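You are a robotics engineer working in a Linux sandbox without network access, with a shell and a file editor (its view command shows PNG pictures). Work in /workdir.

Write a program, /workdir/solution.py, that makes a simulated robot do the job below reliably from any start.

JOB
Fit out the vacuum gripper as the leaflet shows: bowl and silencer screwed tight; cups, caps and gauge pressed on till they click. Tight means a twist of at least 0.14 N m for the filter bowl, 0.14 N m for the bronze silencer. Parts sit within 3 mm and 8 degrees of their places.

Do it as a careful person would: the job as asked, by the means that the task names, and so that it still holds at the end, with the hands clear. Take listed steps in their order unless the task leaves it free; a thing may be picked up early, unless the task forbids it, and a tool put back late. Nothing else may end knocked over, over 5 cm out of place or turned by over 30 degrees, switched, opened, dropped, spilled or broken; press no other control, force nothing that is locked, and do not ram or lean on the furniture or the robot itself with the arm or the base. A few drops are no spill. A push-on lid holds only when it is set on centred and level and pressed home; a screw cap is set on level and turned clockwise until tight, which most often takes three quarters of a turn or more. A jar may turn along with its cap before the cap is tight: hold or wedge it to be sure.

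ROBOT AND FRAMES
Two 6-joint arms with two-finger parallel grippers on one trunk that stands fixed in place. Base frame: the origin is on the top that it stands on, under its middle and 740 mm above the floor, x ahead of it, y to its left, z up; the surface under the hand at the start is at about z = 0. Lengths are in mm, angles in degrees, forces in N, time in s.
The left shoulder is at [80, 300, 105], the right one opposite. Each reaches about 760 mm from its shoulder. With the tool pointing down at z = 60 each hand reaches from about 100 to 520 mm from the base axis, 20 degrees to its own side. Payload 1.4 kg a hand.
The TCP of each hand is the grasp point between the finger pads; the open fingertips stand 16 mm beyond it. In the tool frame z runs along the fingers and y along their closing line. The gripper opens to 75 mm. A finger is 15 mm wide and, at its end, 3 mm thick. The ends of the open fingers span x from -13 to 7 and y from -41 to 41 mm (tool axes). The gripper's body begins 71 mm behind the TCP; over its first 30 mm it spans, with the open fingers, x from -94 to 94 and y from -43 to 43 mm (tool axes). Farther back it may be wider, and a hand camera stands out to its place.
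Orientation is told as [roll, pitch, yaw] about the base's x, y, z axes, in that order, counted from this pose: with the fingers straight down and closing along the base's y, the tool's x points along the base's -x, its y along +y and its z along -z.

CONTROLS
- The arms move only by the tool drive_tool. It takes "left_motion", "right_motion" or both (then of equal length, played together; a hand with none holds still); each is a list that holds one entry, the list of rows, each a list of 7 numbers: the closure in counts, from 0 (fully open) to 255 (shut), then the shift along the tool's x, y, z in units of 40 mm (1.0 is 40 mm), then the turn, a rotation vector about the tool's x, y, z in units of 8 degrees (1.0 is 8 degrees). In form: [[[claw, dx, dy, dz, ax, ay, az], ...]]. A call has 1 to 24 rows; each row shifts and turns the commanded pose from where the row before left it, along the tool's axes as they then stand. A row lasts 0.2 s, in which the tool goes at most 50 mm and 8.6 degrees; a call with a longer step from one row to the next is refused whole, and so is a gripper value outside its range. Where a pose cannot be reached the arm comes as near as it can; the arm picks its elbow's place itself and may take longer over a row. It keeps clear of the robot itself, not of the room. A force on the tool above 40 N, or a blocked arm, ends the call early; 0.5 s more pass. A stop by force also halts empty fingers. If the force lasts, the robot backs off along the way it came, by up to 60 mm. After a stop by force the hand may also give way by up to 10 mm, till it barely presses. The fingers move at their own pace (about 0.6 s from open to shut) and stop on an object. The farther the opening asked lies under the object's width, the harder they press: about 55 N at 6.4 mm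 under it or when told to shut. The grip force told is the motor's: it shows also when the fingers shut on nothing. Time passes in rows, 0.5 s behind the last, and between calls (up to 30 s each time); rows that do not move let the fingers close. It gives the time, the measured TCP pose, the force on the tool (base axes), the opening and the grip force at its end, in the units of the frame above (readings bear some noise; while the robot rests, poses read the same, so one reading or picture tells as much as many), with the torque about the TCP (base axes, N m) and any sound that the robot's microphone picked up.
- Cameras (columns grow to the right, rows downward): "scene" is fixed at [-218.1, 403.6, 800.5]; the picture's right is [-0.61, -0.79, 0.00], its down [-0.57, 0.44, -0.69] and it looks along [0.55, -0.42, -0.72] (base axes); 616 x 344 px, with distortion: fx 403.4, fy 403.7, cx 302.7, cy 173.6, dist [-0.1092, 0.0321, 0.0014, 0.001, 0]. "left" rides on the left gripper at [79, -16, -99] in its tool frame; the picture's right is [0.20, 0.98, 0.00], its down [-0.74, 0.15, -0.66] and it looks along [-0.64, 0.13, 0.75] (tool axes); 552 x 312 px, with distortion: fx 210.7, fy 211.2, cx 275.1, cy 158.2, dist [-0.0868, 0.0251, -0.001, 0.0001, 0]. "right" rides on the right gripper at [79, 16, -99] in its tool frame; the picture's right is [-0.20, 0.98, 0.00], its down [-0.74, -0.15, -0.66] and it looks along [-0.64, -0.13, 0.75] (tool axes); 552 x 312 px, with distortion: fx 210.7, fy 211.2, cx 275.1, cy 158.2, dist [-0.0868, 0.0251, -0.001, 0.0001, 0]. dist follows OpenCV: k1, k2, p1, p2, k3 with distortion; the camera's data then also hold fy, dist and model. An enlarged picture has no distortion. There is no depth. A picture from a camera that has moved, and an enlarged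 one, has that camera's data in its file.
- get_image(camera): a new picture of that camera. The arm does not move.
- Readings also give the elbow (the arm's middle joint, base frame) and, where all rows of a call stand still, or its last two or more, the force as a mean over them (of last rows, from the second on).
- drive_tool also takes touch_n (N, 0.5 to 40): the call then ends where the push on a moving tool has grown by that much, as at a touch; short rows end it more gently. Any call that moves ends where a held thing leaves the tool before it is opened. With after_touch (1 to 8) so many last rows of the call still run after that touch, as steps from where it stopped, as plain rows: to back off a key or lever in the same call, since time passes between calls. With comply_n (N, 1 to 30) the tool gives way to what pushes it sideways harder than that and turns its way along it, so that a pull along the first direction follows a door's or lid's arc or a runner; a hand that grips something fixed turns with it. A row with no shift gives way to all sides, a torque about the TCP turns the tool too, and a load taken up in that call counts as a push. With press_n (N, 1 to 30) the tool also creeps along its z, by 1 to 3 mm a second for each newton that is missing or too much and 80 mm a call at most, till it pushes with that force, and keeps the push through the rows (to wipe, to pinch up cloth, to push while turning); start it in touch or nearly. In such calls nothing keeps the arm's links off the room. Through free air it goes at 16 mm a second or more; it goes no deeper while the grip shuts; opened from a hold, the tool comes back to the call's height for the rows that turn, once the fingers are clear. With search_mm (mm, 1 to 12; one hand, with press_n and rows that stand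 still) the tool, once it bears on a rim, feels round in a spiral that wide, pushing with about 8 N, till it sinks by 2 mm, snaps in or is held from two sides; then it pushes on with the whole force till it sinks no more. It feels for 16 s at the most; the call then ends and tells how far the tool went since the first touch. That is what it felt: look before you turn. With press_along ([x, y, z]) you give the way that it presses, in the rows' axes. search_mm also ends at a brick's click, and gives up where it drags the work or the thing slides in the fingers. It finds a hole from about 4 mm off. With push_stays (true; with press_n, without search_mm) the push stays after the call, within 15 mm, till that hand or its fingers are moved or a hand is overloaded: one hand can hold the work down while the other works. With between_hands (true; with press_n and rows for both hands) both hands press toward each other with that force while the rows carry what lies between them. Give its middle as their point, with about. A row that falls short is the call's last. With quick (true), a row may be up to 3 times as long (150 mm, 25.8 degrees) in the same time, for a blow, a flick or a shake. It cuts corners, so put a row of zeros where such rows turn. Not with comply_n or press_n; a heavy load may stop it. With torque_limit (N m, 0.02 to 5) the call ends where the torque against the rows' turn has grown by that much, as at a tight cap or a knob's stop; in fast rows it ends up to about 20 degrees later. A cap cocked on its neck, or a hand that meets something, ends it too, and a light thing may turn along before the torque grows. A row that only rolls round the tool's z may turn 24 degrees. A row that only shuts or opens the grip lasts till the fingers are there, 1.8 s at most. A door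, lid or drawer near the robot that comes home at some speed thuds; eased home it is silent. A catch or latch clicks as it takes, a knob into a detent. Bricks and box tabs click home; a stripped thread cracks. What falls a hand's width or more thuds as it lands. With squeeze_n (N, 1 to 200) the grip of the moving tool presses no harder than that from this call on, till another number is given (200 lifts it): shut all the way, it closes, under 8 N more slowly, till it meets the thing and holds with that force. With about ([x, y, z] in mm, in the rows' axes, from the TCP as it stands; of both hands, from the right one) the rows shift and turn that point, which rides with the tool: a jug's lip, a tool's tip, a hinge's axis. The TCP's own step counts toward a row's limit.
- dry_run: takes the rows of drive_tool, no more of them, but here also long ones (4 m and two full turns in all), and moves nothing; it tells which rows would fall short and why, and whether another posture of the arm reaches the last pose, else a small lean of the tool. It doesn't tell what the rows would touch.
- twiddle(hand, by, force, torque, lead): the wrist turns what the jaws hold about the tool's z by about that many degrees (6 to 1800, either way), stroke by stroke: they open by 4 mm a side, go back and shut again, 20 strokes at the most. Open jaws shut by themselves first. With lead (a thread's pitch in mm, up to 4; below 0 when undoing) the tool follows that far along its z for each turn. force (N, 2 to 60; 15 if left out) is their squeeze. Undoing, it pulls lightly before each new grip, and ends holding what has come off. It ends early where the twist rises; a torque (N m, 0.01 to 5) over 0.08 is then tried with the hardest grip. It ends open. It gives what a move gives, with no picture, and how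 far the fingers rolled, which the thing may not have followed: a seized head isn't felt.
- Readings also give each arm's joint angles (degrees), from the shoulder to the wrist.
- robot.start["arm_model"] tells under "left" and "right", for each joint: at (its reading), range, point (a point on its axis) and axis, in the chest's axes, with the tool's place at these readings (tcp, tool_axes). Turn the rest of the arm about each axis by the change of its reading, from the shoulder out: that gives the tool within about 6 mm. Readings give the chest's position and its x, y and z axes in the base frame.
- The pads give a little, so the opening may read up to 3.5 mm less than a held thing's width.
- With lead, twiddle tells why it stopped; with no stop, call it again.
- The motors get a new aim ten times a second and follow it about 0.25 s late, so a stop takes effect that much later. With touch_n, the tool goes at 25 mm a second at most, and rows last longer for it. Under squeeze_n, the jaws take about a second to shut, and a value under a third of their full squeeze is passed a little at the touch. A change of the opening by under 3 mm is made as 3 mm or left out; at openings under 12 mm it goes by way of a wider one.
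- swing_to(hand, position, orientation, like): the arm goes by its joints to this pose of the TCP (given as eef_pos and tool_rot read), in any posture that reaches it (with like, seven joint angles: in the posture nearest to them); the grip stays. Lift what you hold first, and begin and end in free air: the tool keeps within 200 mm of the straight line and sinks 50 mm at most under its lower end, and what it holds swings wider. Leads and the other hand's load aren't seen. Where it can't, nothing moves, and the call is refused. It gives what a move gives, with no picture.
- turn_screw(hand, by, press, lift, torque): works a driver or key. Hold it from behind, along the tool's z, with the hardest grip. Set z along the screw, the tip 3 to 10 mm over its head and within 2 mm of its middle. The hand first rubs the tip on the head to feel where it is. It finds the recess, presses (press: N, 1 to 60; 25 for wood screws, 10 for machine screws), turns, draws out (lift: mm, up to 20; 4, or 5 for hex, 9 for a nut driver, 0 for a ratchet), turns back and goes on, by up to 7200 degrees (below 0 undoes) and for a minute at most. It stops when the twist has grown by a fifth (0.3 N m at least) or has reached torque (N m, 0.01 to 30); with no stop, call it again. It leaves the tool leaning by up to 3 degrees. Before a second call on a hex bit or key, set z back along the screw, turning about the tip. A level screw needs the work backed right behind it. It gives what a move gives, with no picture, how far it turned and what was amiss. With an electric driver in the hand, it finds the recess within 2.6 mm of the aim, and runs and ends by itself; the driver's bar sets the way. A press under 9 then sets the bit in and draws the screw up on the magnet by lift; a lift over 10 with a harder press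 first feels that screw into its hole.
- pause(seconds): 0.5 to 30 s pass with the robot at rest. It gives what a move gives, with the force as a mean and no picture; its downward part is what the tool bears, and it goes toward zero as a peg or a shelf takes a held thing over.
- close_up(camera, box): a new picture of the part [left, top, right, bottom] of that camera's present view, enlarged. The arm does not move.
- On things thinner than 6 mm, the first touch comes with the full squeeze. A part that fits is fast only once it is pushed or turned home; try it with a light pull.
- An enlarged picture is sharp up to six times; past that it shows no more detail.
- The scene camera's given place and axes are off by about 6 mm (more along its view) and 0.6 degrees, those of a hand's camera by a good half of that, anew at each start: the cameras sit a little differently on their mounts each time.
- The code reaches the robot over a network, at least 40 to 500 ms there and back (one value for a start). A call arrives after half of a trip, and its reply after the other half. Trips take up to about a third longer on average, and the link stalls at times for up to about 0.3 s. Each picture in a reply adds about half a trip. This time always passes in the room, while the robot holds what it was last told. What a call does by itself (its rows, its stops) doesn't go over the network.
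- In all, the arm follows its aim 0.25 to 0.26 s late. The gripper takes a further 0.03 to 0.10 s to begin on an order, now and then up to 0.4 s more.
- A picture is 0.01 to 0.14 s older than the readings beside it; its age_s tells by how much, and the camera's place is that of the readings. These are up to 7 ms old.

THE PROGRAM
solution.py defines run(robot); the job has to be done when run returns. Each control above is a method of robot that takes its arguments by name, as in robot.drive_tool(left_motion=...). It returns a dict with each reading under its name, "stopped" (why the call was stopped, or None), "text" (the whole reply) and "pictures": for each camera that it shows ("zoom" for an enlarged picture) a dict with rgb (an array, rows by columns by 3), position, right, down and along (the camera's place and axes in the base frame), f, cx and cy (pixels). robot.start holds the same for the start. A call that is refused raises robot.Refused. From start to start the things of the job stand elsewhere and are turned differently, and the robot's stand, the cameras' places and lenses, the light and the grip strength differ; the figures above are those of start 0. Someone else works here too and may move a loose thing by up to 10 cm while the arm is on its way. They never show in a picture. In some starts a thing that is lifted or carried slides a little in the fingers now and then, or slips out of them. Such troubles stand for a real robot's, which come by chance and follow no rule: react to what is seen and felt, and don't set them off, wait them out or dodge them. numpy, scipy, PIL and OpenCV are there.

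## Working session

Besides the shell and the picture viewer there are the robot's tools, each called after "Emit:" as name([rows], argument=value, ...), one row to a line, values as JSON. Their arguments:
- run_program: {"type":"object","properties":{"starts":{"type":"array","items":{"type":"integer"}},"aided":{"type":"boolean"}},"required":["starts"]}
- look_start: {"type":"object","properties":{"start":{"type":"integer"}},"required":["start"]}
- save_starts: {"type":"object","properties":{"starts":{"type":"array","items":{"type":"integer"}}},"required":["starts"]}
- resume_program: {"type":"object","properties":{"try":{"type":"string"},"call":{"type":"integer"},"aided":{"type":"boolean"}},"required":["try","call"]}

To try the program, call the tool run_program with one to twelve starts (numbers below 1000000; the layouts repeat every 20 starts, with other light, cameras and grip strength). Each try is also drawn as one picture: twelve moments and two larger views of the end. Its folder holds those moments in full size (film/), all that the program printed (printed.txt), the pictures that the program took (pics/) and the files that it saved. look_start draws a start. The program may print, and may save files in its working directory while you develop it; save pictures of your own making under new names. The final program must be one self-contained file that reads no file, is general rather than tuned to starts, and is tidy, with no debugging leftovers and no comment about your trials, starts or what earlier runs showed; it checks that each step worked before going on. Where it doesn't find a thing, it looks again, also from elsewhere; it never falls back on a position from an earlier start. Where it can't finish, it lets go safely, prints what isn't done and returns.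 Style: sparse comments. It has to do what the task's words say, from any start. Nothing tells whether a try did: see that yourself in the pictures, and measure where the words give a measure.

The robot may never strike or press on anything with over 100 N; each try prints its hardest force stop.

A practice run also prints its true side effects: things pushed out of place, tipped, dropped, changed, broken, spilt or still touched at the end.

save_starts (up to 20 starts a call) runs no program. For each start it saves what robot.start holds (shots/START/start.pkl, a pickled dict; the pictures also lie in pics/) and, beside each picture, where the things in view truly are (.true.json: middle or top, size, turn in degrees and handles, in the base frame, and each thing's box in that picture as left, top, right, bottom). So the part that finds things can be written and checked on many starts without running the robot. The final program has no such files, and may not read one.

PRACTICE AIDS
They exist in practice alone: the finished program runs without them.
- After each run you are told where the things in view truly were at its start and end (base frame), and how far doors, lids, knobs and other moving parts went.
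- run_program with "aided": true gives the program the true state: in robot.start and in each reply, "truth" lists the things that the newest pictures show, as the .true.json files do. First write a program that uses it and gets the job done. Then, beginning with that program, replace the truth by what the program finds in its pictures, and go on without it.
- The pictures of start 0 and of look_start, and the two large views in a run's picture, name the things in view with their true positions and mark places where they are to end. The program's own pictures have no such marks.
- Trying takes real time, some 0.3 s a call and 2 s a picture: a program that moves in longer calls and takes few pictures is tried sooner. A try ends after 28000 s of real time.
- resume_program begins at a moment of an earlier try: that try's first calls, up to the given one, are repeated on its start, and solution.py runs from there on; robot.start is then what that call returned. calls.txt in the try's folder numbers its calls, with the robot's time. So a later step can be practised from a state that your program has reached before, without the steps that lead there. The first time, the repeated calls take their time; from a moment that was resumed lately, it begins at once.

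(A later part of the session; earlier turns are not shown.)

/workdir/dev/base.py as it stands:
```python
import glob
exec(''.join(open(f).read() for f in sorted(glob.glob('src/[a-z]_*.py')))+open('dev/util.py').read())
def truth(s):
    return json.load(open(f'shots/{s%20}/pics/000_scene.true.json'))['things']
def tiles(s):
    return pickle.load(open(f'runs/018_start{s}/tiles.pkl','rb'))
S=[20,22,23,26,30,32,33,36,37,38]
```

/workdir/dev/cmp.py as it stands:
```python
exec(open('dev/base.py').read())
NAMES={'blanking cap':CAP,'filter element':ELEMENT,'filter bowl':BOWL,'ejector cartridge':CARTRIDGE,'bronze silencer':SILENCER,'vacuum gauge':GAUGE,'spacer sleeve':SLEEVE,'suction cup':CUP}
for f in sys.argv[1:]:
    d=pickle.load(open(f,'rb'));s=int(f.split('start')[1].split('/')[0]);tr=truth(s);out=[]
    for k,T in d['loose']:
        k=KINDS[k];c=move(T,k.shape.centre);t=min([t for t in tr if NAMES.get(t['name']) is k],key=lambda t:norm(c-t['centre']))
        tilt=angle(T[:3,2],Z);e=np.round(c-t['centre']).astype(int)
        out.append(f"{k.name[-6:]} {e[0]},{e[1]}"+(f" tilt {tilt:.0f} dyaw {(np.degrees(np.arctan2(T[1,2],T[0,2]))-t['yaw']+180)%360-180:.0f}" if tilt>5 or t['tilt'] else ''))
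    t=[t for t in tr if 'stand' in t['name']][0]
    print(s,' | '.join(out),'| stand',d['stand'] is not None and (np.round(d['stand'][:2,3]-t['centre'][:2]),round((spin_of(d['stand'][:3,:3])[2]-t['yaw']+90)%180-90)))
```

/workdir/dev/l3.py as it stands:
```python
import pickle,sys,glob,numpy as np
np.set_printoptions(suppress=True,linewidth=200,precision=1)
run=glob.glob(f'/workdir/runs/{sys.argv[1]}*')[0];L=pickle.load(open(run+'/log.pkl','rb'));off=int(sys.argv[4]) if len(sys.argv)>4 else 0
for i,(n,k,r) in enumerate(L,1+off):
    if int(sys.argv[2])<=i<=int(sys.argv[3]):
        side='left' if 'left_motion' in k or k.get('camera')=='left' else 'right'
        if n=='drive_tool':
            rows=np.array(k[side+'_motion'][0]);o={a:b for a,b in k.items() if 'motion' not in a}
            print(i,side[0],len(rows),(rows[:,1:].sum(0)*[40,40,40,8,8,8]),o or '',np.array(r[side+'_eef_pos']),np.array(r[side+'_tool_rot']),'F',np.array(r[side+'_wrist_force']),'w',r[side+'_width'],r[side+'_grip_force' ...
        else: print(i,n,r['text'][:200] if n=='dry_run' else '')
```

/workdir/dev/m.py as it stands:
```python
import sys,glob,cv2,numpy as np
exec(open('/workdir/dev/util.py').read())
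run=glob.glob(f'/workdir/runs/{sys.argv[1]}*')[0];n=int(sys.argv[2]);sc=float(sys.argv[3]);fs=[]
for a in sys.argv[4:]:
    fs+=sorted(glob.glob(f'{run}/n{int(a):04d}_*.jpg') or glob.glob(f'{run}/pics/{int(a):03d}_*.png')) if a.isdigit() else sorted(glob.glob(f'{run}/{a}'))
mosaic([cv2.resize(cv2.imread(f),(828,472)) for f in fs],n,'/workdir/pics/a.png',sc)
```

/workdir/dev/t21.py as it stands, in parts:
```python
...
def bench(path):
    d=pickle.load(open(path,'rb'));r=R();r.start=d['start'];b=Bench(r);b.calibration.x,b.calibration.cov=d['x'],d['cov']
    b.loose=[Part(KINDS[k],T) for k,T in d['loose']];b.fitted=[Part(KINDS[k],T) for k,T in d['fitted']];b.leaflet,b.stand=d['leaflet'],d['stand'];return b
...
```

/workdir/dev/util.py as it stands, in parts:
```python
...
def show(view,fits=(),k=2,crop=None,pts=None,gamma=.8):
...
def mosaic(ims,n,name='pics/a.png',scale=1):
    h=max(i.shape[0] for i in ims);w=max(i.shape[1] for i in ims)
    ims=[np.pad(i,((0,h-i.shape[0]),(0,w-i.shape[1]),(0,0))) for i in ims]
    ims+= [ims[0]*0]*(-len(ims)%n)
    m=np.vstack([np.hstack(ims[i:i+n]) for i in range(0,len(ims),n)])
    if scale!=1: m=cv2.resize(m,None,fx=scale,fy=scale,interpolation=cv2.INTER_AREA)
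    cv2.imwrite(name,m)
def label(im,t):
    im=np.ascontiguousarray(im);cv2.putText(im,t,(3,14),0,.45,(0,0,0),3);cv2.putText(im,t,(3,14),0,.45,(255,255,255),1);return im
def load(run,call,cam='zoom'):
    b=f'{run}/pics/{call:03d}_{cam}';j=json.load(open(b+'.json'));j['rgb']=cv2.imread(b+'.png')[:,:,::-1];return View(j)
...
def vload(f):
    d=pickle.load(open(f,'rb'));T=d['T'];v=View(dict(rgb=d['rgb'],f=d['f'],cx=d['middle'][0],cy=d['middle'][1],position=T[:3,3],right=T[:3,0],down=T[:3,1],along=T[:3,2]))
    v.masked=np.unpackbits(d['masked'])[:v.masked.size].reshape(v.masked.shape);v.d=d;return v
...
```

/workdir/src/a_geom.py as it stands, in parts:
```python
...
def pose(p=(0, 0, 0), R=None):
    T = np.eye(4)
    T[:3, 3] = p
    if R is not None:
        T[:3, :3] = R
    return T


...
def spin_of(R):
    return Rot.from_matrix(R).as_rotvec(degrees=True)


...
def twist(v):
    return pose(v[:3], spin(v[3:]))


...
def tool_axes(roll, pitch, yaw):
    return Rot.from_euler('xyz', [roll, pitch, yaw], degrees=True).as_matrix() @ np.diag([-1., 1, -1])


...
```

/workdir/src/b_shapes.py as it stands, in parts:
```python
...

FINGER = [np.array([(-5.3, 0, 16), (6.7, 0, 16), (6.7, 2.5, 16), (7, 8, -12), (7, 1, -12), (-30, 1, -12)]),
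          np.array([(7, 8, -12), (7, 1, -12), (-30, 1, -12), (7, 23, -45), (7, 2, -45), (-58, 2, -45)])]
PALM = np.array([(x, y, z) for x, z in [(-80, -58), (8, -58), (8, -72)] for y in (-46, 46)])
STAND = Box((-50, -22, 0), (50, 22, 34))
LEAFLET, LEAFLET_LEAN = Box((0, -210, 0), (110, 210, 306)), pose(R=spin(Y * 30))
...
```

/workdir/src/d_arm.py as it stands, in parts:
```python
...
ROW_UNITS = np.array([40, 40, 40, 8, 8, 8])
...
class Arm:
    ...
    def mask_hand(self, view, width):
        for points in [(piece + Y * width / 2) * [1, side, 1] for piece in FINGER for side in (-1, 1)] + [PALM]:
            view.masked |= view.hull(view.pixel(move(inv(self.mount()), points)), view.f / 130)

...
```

View /workdir/pics/a.png

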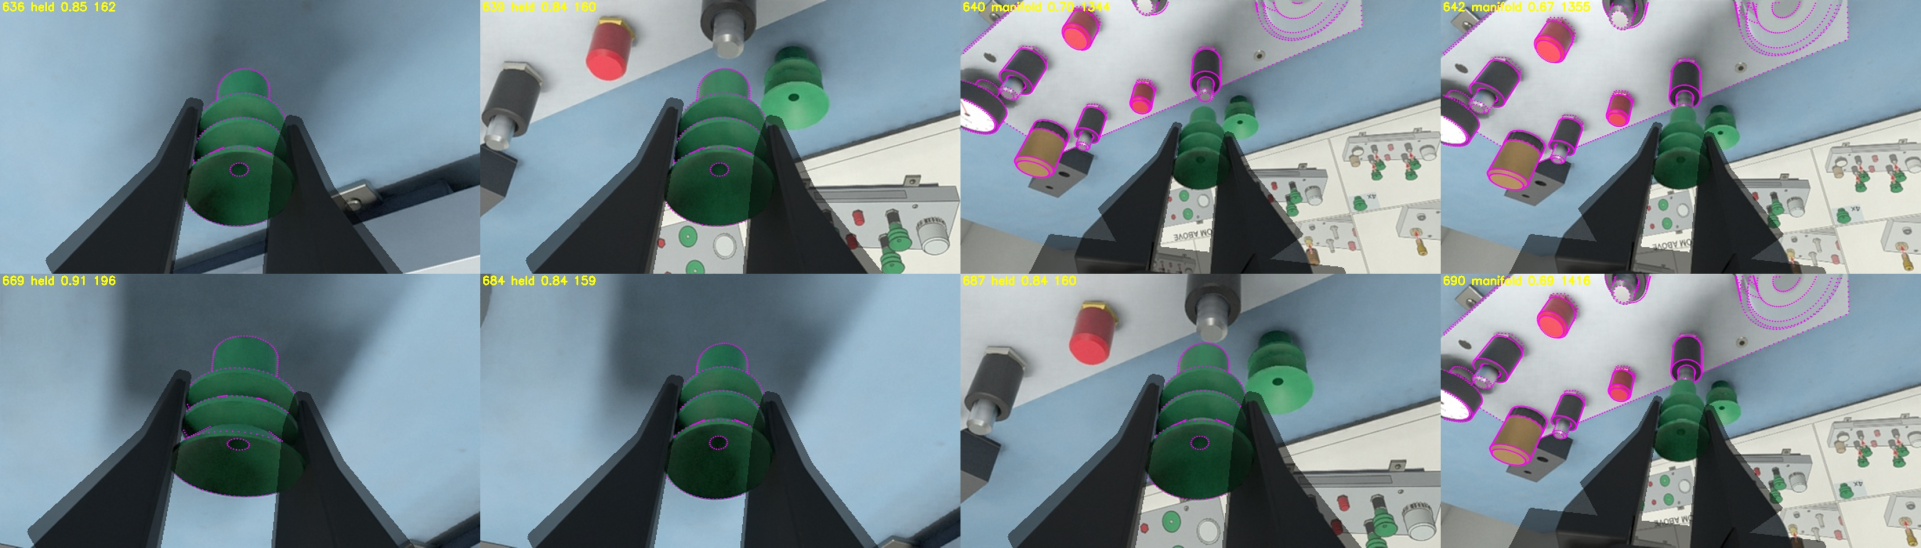

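```bash
cd /workdir && ls runs/020_start59 | grep '^n00[0-3]' | tr '\n' ' '; ls runs/020_start43 | grep '^n0[0-2]' | grep -v 'manifold\|held\|placed' | tr '\n' ' '; python3 dev/m.py 020_start59 4 .58 'n000*' 'n001*' 'n002[0-5]*'; cp pics/a.png pics/b.png;  python3 dev/cmp.py runs/020_start*/state_0.pkl
```

```text
n0008_manifold.jpg n0011_manifold.jpg n0014_manifold.jpg n0017_manifold.jpg n0022_manifold.jpg n0025_manifold.jpg n0028_manifold.jpg n0032_manifold.jpg n0035_manifold.jpg n0035_wide.jpg n0036_near.jpg n0037_near.jpg n0038_near.jpg n0039_near.jpg n0038_wide.jpg n0039_near.jpg n0040_near.jpg n0041_near.jpg n0042_near.jpg n0043_near.jpg n0044_near.jpg n0049_wide.jpg n0050_near.jpg n0051_near.jpg n0052_near.jpg n0053_near.jpg n0056_wide.jpg n0057_near.jpg n0058_near.jpg n0059_near.jpg n0060_near.jpg n0061_near.jpg n0062_near.jpg n0068_loose.jpg n0071_loose.jpg n0100_loose.jpg n0103_loose.jpg n0148_loose.jpg n0155_wide.jpg n0156_near.jpg n0157_near.jpg n0160_loose.jpg n0169_wide.jpg n0170_near.jpg n0171_near.jpg n0172_near.jpg n0173_near.jpg n0176_wide.jpg n0177_near.jpg n0178_near.jpg n0184_wide.jpg n0185_near.jpg n0188_loose.jpg n0195_wide.jpg n0196_near.jpg n0200_loose.jpg n0203_loose.jpg n0212_wide.jpg n0213_near.jpg n0214_near.jpg n0215_near.jpg n0218_wide.jpg n0219_near.jpg n0224_wide.jpg n0225_near.jpg n0226_near.jpg n0227_near.jpg n0231_wide.jpg n0232_near.jpg n0235_loose.jpg n0238_loose.jpg n0258_loose.jpg n0260_loose.jpg n0290_loose.jpg n0293_loose.jpg 41 cup -5,10 | sleeve -6,6 | sleeve -5,8 | lement 194,363 tilt 90 dyaw 16 | sleeve -48,-446 tilt 90 dyaw -107 | gauge 9,8 | cap 6,8 | sleeve -2,10 | cap 7,2 | lencer 3,4 tilt 90 dyaw -3 | cup -2,3 | tridge -1,2 | cup -2,5 | cup -4,2 | r bowl 9,7 | stand (array([11.,  1.]), 1)
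43 tridge 2,2 | cap 3,0 | sleeve -3,4 | lement 69,577 tilt 90 dyaw -163 | cup -2,0 | sleeve -2,1 | cup -1,1 | cap 2,1 | sleeve 1,2 | cup 1,1 | gauge 4,-3 | lencer 4,-4 tilt 90 dyaw 8 | sleeve -2,0 | cup 1,0 | r bowl 2,-3 | stand (array([ 4., -3.]), 2)
59 r bowl 10,-7 | lencer 9,-4 tilt 90 dyaw 5 | cup 16,1 | sleeve 17,-3 | sleeve 17,-5 | cup 16,-4 | gauge 13,-5 | lement 14,-5 | cap 15,-1 | sleeve 16,-1 | cup 16,0 | sleeve 17,0 | cap 14,0 | tridge 13,-1 | cup 20,-2 | stand (array([16., -6.]), 5)
```

View /workdir/pics/b.png

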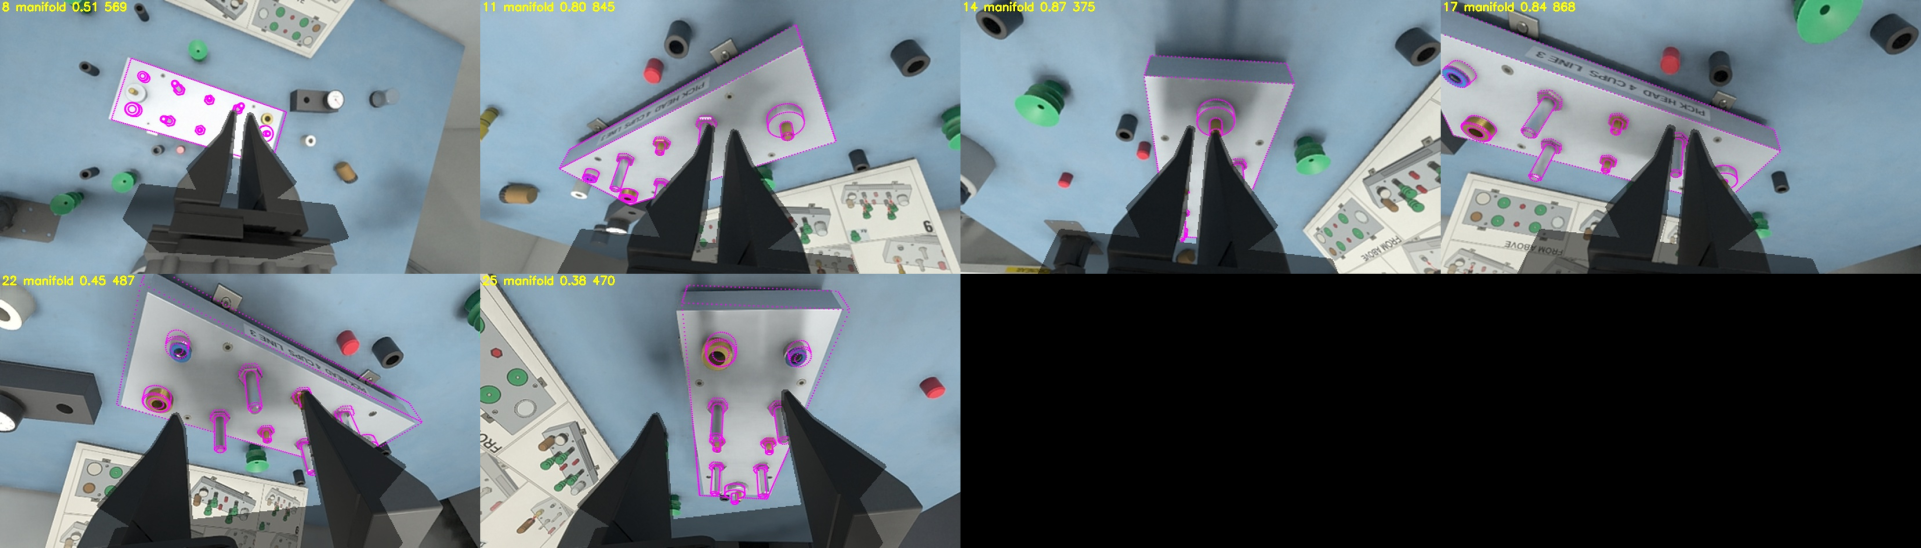

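```bash
cd /workdir && python3 dev/m.py 020_start43 5 .46 38 39 40 41 42 43 44 156 157 185 196 213 219 227 232; cp pics/a.png pics/b.png; python3 dev/m.py 020_start41 5 .46 'n00[3-5]*_near*' 
```

```text
(no output)
```

View /workdir/pics/b.png

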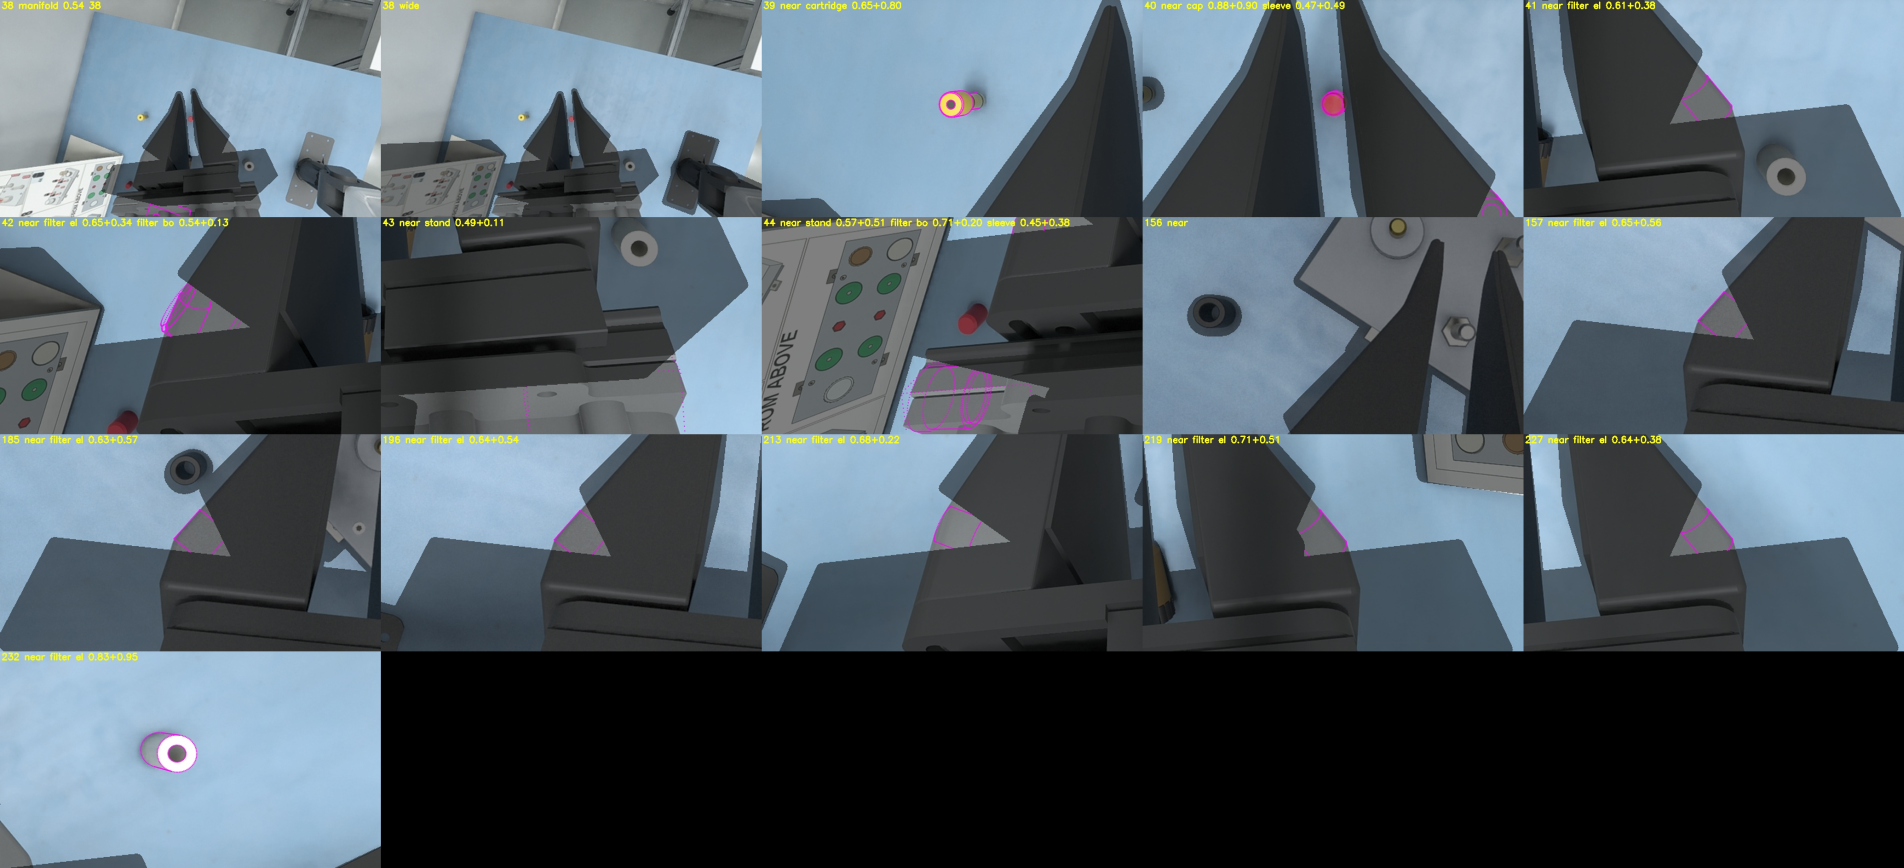

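View /workdir/pics/a.png

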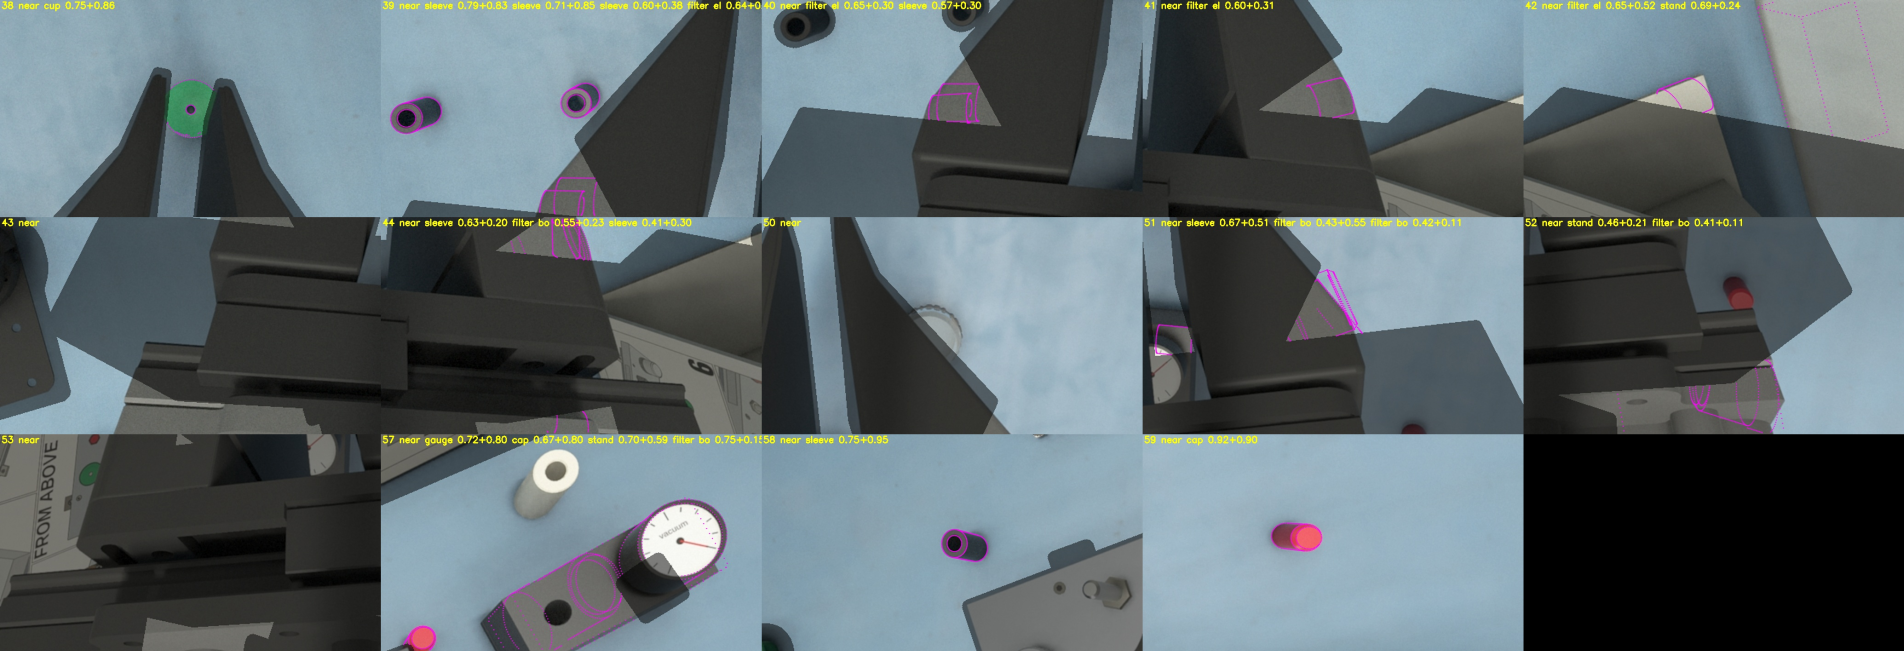

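```bash
cd /workdir && cat > dev/t22.py <<'E'
exec(open('dev/t21.py').read().split("if __name__")[0])
ims=[]
for s,n,side in ((43,38,1),(41,37,0),(43,68,1),(41,236,1)):
    b=bench(f'runs/020_start{s}/state_0.pkl');f=glob.glob(f'runs/020_start{s}/v{n:04d}_manifold.pkl')[0];v=vload(f);arm=b.arms[side];v.masked[:]=0
    arm.mask_hand(v,v.d['width'][side]);im=show(v,k=1.7,gamma=.45)
    c,_=cv2.findContours(cv2.resize(v.masked,im.shape[1::-1],interpolation=cv2.INTER_NEAREST),cv2.RETR_LIST,cv2.CHAIN_APPROX_NONE);cv2.drawContours(im,c,-1,(255,0,255),1);ims.append(label(im,str(v.d['width'][side])))
mosaic(ims,2)
E
python3 - <<'E'
s=open('/workdir/src/b_shapes.py').read()
a=s.index('FINGER = ');b=s.index('STAND = ')
s=s[:a]+'''FINGER = [np.array([(-5.3, 0, 16), (6.7, 0, 16), (6.7, 2.5, 16), (7, 8, -12), (7, 1, -12), (-30, 1, -12)]),
          np.array([(7, 8, -12), (7, 1, -12), (-30, 1, -12), (7, 23, -45), (7, 27, -60), (7, 2, -60), (-58, 2, -45)])]
PALM = np.array([(x, y, z) for x, z, half in [(-80, -60, 42), (8, -60, 42), (8, -72, 44), (-20, -160, 40), (-80, -160, 40)] for y in (-half, half)])
'''+s[b:]
open('/workdir/src/b_shapes.py','w').write(s)
E
python3 dev/t22.py
```

```text
(no output)
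```

View /workdir/pics/a.png

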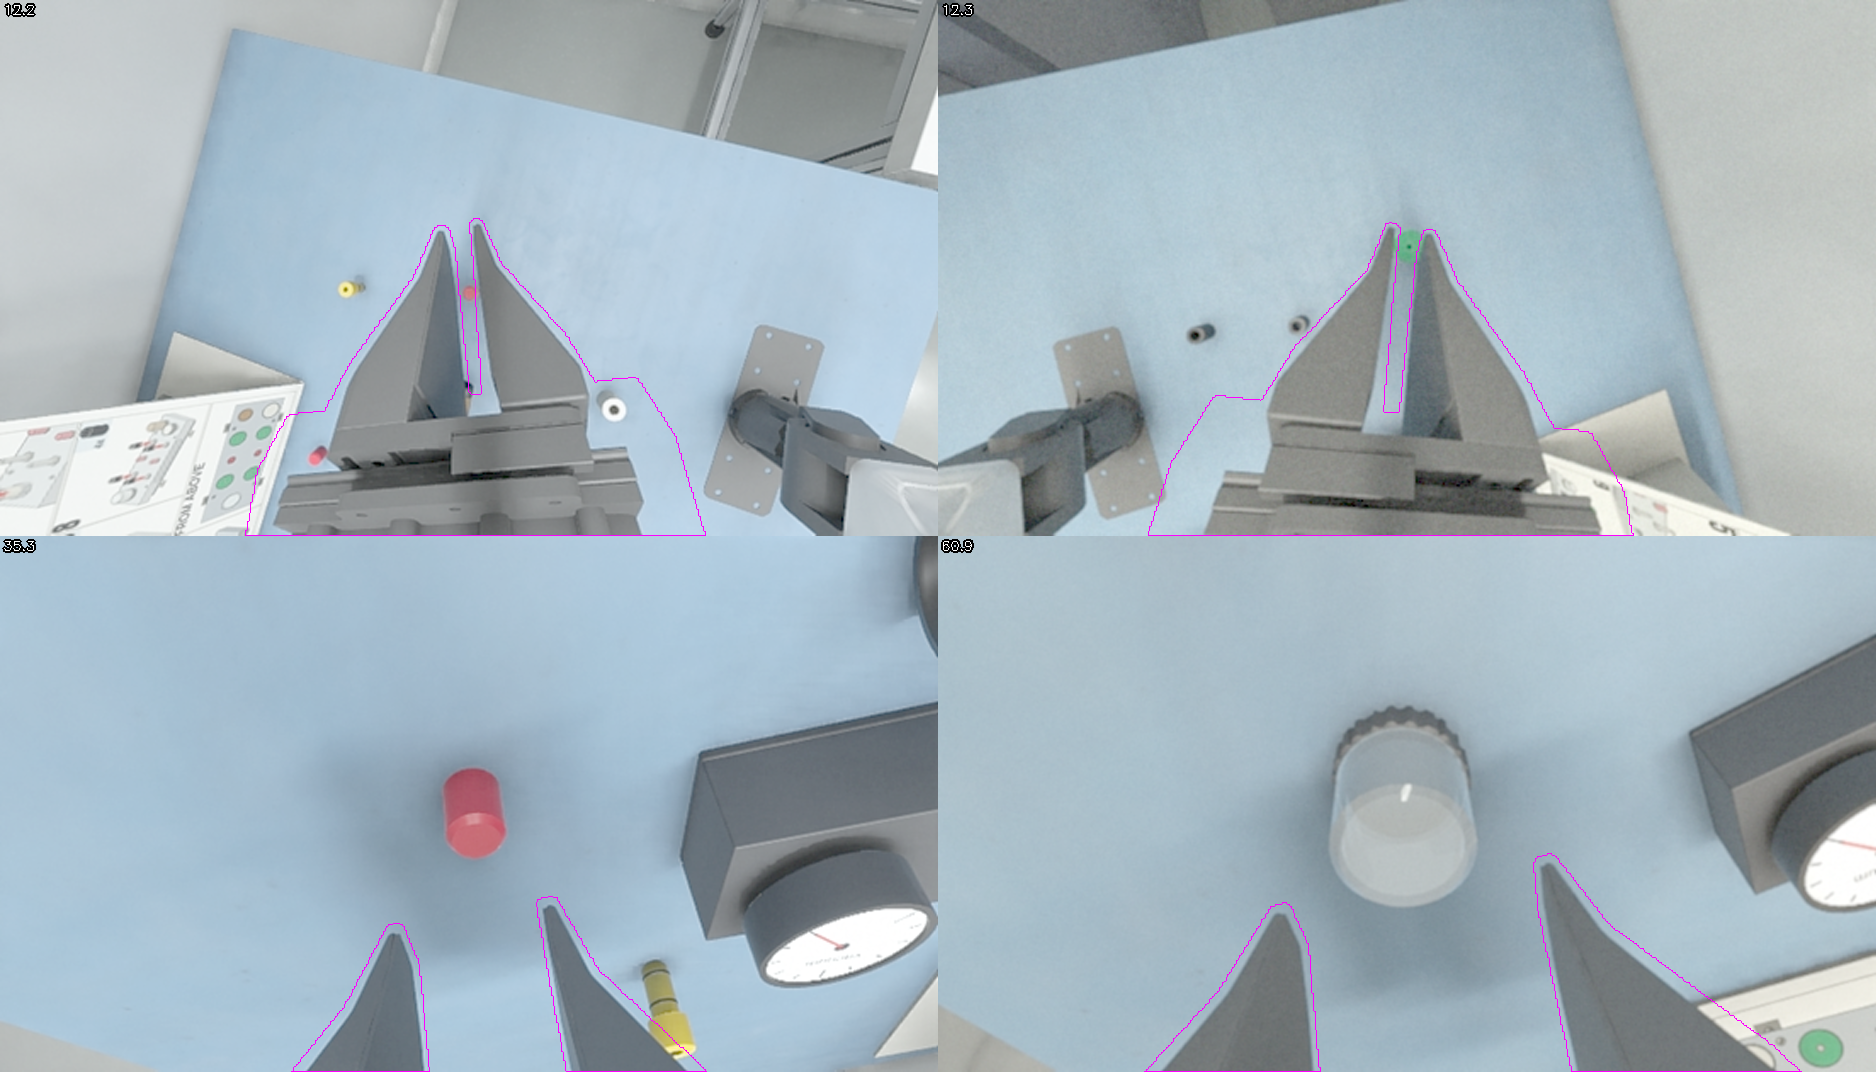

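```bash
cd /workdir && python3 dev/l3.py 020_start43 409 416 | cut -c1-330;python3 dev/l3.py 020_start43 474 482 | cut -c1-330; python3 dev/l3.py 020_start43 497 522 | cut -c1-330; python3 dev/l3.py 020_start59 336 342 | cut -c1-330; python3 - <<'E'
import pickle,glob
for f in glob.glob('/workdir/runs/020*/log.pkl'):
    for i,(n,k,r) in enumerate(pickle.load(open(f,'rb')),1):
        if n=='dry_run' and 'every row' not in r['text']: print(f[-18:-8],i,r['text'][:600])
E
```

```text
409 close_up 
410 r 5 [-3.3 -2.9  6.2  0.2  0.   7.1]  [ 375.2 -211.6   59.7] [ 0.9  0.4 92.9] F [-0.9 -1.1 -0.7] w 51.7 0.0  
411 r 8 [-2.4 -1.4 38.3  0.  -0.3  1. ]  [ 378.2 -209.2   25.5] [ 0.4 -0.1 92. ] F [-0.1  0.4 -0.2] w 51.7 0.1  
412 close_up 
413 r 2 [ 0.4  2.   2.6 -0.4  0.2 -0.5]  [ 375.7 -210.3   21.8] [ 0.9  0.2 91.9] F [-3.  -0.7 -0.8] w 51.7 0.1  
414 r 1 [ 0.  0.  0.  0.  0. -0.] {'squeeze_n': 30} [ 375.5 -209.6   20.3] [ 0.7  0.1 92. ] F [0.4 1.  1.6] w 30.8 30.1  
415 r 5 [ -0.    0.2 -30.    0.   -0.   -0. ]  [ 375.  -210.9   47.7] [ 1.2  0.5 92. ] F [ 0.3 -0.6 -0.3] w 0.4 0.1 stopped in row 5 (right hand): the held thing left the tool; the commanded pose is now the measured one 
416 l 1 [ 0.  0. -0.  0. -0. -0.]  [267.9 507.3 224.5] [ -0.2 -24.7  44.8] F [-0.4  0.1 -0.3] w 54.0 0.0  
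474 close_up 
475 r 3 [ 1.8  4.2  6.1 -0.5  0.3 -0.3]  [119.5  54.8  74.1] [  1.1 -13.   74.9] F [ 0.  -2.1  0. ] w 52.1 0.0  
476 r 6 [ 6.7  0.7 29.  -0.1 -0.3  0. ]  [119.6  54.9  46. ] [  1.1 -13.4  74.9] F [-0.3 -0.1  1. ] w 52.1 0.0  
477 close_up 
478 r 1 [ 0.  0.  0. -0.  0. -0.] {'squeeze_n': 30} [119.1  53.9  44.1] [  1.  -13.1  75.1] F [ 0.2 -0.1  0.4] w 30.8 28.7  
479 r 5 [ -6.9   0.5 -29.2  -0.   -0.    0. ]  [118.4  52.1  67.4] [  1.  -12.3  75.1] F [ 0.  -0.3 -1.4] w 30.8 29.3  
480 close_up 
481 dry_run every row is in reach
482 r 17 [   6.8 -316.9  -62.5    2.4   -0.5    8.8]  [213.2  56.  119.5] [  0.7 -16.3  72.2] F [-0.3  0.6  0.3] w 0.8 0.1 stopped in row 5 (right hand): the held thing left the tool; the commanded pose is now the measured one 
497 l 9 [26.7 -1.3 34.5 -0.2 -0.3 -0.5]  [98.3 68.  25.1] [ -0.5 -35.7 -15.3] F [-1.   1.3  1.2] w 51.7 0.1  
498 close_up 
499 l 2 [-0.4  1.9  0.6 -0.7 -0.2 -0.3]  [99.  68.9 24.4] [ -0.5 -36.2 -14.3] F [0.7 0.4 1.2] w 51.7 0.1  
500 l 1 [ 0.  0.  0. -0.  0.  0.] {'squeeze_n': 30} [99.5 69.5 24.3] [ -0.3 -36.2 -14.4] F [-0.1 -0.1 -0.7] w 30.8 30.5  
501 l 5 [-17.9  -0.2 -24.4   0.   -0.   -0. ]  [99.  72.9 49.1] [  1.1 -36.  -15.4] F [ 2.  -0.3 -2.3] w 30.8 30.7  
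502 close_up 
503 l 1 [ 0.  0. -0. -0. -0.  0.]  [99.1 72.8 49.2] [  1.1 -36.  -15.3] F [-0.1 -0.3 -1.7] w 30.8 31.2  
504 l 2 [ 0.6  0.3  1.  -0.5  0.3 -0.3]  [98.8 71.4 50.6] [  0.8 -35.8 -14.8] F [-0.1  2.  -0.7] w 30.8 30.6  
505 l 7 [-26.4   0.5 -36.7   0.   -0.   -0. ]  [100.3  71.4  94. ] [  1.1 -35.8 -14.9] F [-1.1  0.4 -1. ] w 30.8 30.9  
506 r 1 [ 0. -0.  0. -0.  0. -0.]  [ 264.5 -506.   219. ] [  0.5 -24.4 -45.5] F [ 0.4 -0.5  0.4] w 11.8 0.0  
507 l 1 [-0.  0.  0.  0.  0. -0.]  [100.2  71.3  94.1] [  1.1 -35.8 -14.9] F [ 0.   0.3 -0.6] w 30.8 30.7  
508 l 2 [-1.1 -1.   1.2 -0.3  0.2 -0.3]  [100.6  68.9  96.1] [  1.1 -35.7 -14.7] F [ 0.   1.2 -1.8] w 30.8 30.5  
509 l 7 [-26.3   0.8 -36.6   0.   -0.   -0. ]  [101.3  69.5 138.6] [  1.6 -35.6 -14.9] F [-0.1 -0.4 -0.8] w 30.8 30.9  
510 r 1 [-0.  0.  0. -0.  0. -0.]  [ 264.4 -506.   219. ] [  0.5 -24.4 -45.5] F [ 1.  -0.4  0.5] w 11.8 0.1  
511 l 1 [ 0.  0.  0. -0.  0. -0.]  [101.2  69.4 138.7] [  1.6 -35.6 -14.8] F [-0.3 -0.2 -1.8] w 30.8 30.6  
512 r 1 [ 0.  0.  0.  0.  0. -0.]  [ 264.4 -506.   219. ] [  0.5 -24.4 -45.5] F [ 0.3 -0.2  0.7] w 11.8 0.1  
513 l 1 [ 0. -0.  0.  0.  0. -0.]  [101.2  69.4 138.8] [  1.6 -35.6 -14.8] F [ 0.  -0.4 -1.2] w 30.8 30.7  
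514 r 1 [ 0.  0.  0.  0.  0. -0.]  [ 264.2 -505.8  219.2] [  0.5 -24.4 -45.5] F [0.2 0.3 1.1] w 11.8 0.1  
515 l 1 [ 0.  0.  0.  0.  0. -0.]  [101.2  69.3 138.9] [  1.5 -35.6 -14.8] F [-0.2  0.  -0.9] w 30.8 31.2  
516 r 1 [ 0.  0. -0. -0. -0. -0.]  [ 264.2 -505.8  219.2] [  0.5 -24.4 -45.5] F [ 0.8 -0.2  0.3] w 11.8 0.1  
517 l 1 [-0. -0. -0. -0.  0.  0.]  [101.2  69.3 139. ] [  1.5 -35.6 -14.8] F [-0.9  0.6 -2.3] w 30.8 30.6  
518 r 1 [ 0.  0. -0. -0. -0. -0.]  [ 264.2 -505.8  219.2] [  0.5 -24.4 -45.5] F [ 0.2 -0.1  0. ] w 11.8 0.0  
519 l 1 [ 0.  0.  0. -0.  0.  0.]  [101.2  69.2 139.1] [  1.5 -35.6 -14.8] F [-0.3  0.5 -0.6] w 30.8 31.0  
520 r 1 [ 0.  0. -0. -0. -0. -0.]  [ 264.1 -505.8  219.2] [  0.5 -24.4 -45.5] F [ 0.9 -0.7  0.1] w 11.8 0.0  
521 l 1 [-0.  0. -0.  0. -0.  0.]  [101.2  69.2 139.1] [  1.5 -35.6 -14.8] F [-0.3 -0.4 -1.2] w 30.8 31.1  
522 r 1 [-0. -0. -0.  0.  0. -0.]  [ 264.1 -505.8  219.2] [  0.5 -24.4 -45.5] F [ 0.2 -0.5  0.1] w 11.8 0.0  
336 close_up 
337 r 4 [-2.2 -2.7  5.3 -1.8  0.4  3.9]  [ 316.5 -342.5   66.7] [ 0.8 26.1 57.2] F [-4.2  0.   0. ] w 51.8 0.0  
338 r 8 [-18.8  -0.   35.   -0.8   0.    0.9]  [ 318.  -340.6   29. ] [ 0.7 26.1 55.9] F [-0.3 -0.4  0.9] w 51.8 0.0  
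339 close_up 
340 r 1 [-0. -0. -0. -0.  0. -0.] {'squeeze_n': 30} [ 317.3 -340.2   27.3] [ 1.1 26.2 55.9] F [1.  0.6 0.4] w 31.1 29.8  
341 r 5 [ 12.9   0.2 -26.9   0.   -0.    0. ]  [ 316.7 -340.6   54.2] [ 1.4 26.3 56. ] F [0.2 1.3 1. ] w 2.5 0.1 stopped in row 5 (right hand): the held thing left the tool; the commanded pose is now the measured one 
342 l 1 [ 0.  0.  0.  0.  0. -0.]  [267.9 506.5 222. ] [ -0.4 -24.8  45.2] F [ 0.5 -0.1  1.1] w 53.8 0.1  
```

```bash
cd /workdir && cat > dev/t23.py <<'E'
exec(open('dev/t21.py').read().split("if __name__")[0])
for run in sorted(glob.glob('runs/020*')):
    L=pickle.load(open(run+'/log.pkl','rb'));st=pickle.load(open(run+'/state_0.pkl','rb'))['start']
    rd=lambda r,s:pose(r[s+'_eef_pos'],tool_axes(*r[s+'_tool_rot']))
    C={s:rd(st,s) for s in('left','right')};out={'left':[],'right':[]};bad=set()
    for i,(n,k,r) in enumerate(L):
        if n!='drive_tool': continue
        s='left' if 'left_motion' in k else 'right'
        for row in k[s+'_motion'][0]: C[s]=C[s]@twist(np.array(row[1:])*ROW_UNITS)
        if r['stopped'] or 'out of reach' in r['text']:
            C[s]=rd(r,s);(bad.discard if r['stopped'] else bad.add)(s)
        elif L[i-1][0]=='dry_run' and len(k[s+'_motion'][0])<24:
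            T=rd(r,s);out[s].append(np.r_[T[:3,3]-C[s][:3,3],spin_of(T[:3,:3]@C[s][:3,:3].T),s in bad,i])
    for s,o in out.items():
        o=np.array(o);g=o[o[:,6]==0];print(run,s,len(g),'mean',g.mean(0)[:6],'sd',g.std(0)[:6],'max',abs(g).max(0)[:6])
        g=o[o[:,6]==1]
        if len(g): print('   after out of reach',len(g),'mean',g.mean(0)[:6],'sd',g.std(0)[:6],'max',abs(g).max(0)[:6])
E
python3 dev/t23.py; python3 - <<'E'
import pickle
L=pickle.load(open('/workdir/runs/020_start41/log.pkl','rb'));print(L[91][2]['text']);print(L[121][2]['text'])
E
```

```text
runs/020_start41 left 16 mean [ 0.17 -0.78 -1.47  0.05  0.25  0.3 ] sd [2.49 1.45 2.03 0.29 0.27 0.61] max [5.09 3.11 6.36 0.43 0.81 1.3 ]
   after out of reach 30 mean [ 0.51  0.72  1.85 -0.41  0.07  0.08] sd [2.32 1.76 5.37 0.32 0.19 0.55] max [ 7.4   5.08 12.35  1.    0.52  1.32]
runs/020_start41 right 13 mean [ 1.81 -0.59 -0.49 -0.02  0.11  0.4 ] sd [2.56 1.25 1.23 0.27 0.19 0.61] max [8.65 2.51 2.22 0.63 0.34 1.23]
   after out of reach 16 mean [ 0.17 -1.2  -0.56 -0.04  0.12  0.32] sd [1.77 1.06 2.33 0.28 0.22 0.25] max [4.07 2.72 5.06 0.53 0.63 0.93]
runs/020_start43 left 17 mean [-0.6  -1.28 -0.02 -0.05  0.12  0.25] sd [2.09 2.55 2.07 0.32 0.25 0.34] max [5.78 7.09 5.85 0.73 0.42 0.73]
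runs/020_start43 right 26 mean [ 0.55  0.38 -0.28  0.05  0.09  0.01] sd [0.97 1.62 2.37 0.31 0.24 0.3 ] max [2.08 3.32 6.04 0.78 0.5  0.85]
runs/020_start59 left 26 mean [-0.41 -2.43  1.19 -0.16  0.2   0.85] sd [2.51 2.54 1.92 0.24 0.33 0.51] max [6.57 8.52 3.67 0.73 0.91 1.48]
runs/020_start59 right 31 mean [ 1.98 -0.94  0.22 -0.01  0.09  0.38] sd [3.95 2.22 2.49 0.36 0.29 0.8 ] max [14.74  7.33  9.38  1.5   0.87  1.66]
time_s: 136.9
left_eef_pos: [268.9, 504.5, 221.3]
left_tool_rot: [-0.3, -24.5, 45.0]
left_wrist_force: [-0.5, -1.2, -1.0]
left_torque: [-0.05, -0.01, 0.02]
left_width: 12.3
left_grip_force: 0.1
left_joint angles: [-44.5, -5.0, 0.0, 87.9, 72.6, 89.9, 0.4]
left_elbow: [58.0, 298.0, 368.0]
right_eef_pos: [215.2, -217.9, 34.5]
right_tool_rot: [-1.4, -12.7, 20.1]
right_wrist_force: [0.8, -0.9, 1.3]
right_torque: [0.0, 0.06, 0.01]
right_width: 35.7
right_grip_force: 0.0
right_joint angles: [28.9, -21.1, 0.0, 141.6, 47.1, 93.3, 8.6]
right_elbow: [-5.9, -336.1, 351.1]
right hand out of reach, approached as far as the arm can: row 5 (row 5: the arm would meet the robot's body; short by 5.0 mm and 0.0 degrees)
right joints allow a turn about the tool's z of: [120.0, 0.0]
chest position: [0.1, 0.1, 105.0]
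chest axes: [[1.0, 0.0, 0.0], [0.0, 1.0, 0.0], [0.0, 0.0, 1.0]]
time_s: 173.2
left_eef_pos: [268.9, 504.8, 221.3]
left_tool_rot: [-0.3, -24.6, 45.0]
left_wrist_force: [-0.2, -0.7, -0.2]
left_torque: [-0.06, -0.04, 0.01]
left_width: 12.3
left_grip_force: 0.1
left_joint angles: [-44.6, -5.0, 0.0, 87.8, 72.6, 89.9, 0.4]
left_elbow: [58.0, 298.0, 368.0]
right_eef_pos: [364.8, 43.2, 72.5]
right_tool_rot: [-1.5, -13.4, 51.3]
right_wrist_force: [2.5, 3.0, 9.1]
right_torque: [-0.07, 0.08, -0.02]
right_width: 14.7
right_grip_force: 35.9
right_joint angles: [48.9, 41.3, 0.0, 59.4, 65.8, 90.9, -2.3]
right_elbow: [188.0, -153.0, 303.1]
right joints allow a turn about the tool's z of: [120.0, -120.0]
chest position: [0.1, 0.1, 105.0]
chest axes: [[1.0, 0.0, 0.0001], [0.0, 1.0, 0.0], [-0.0001, 0.0, 1.0]]
heard: snap
```

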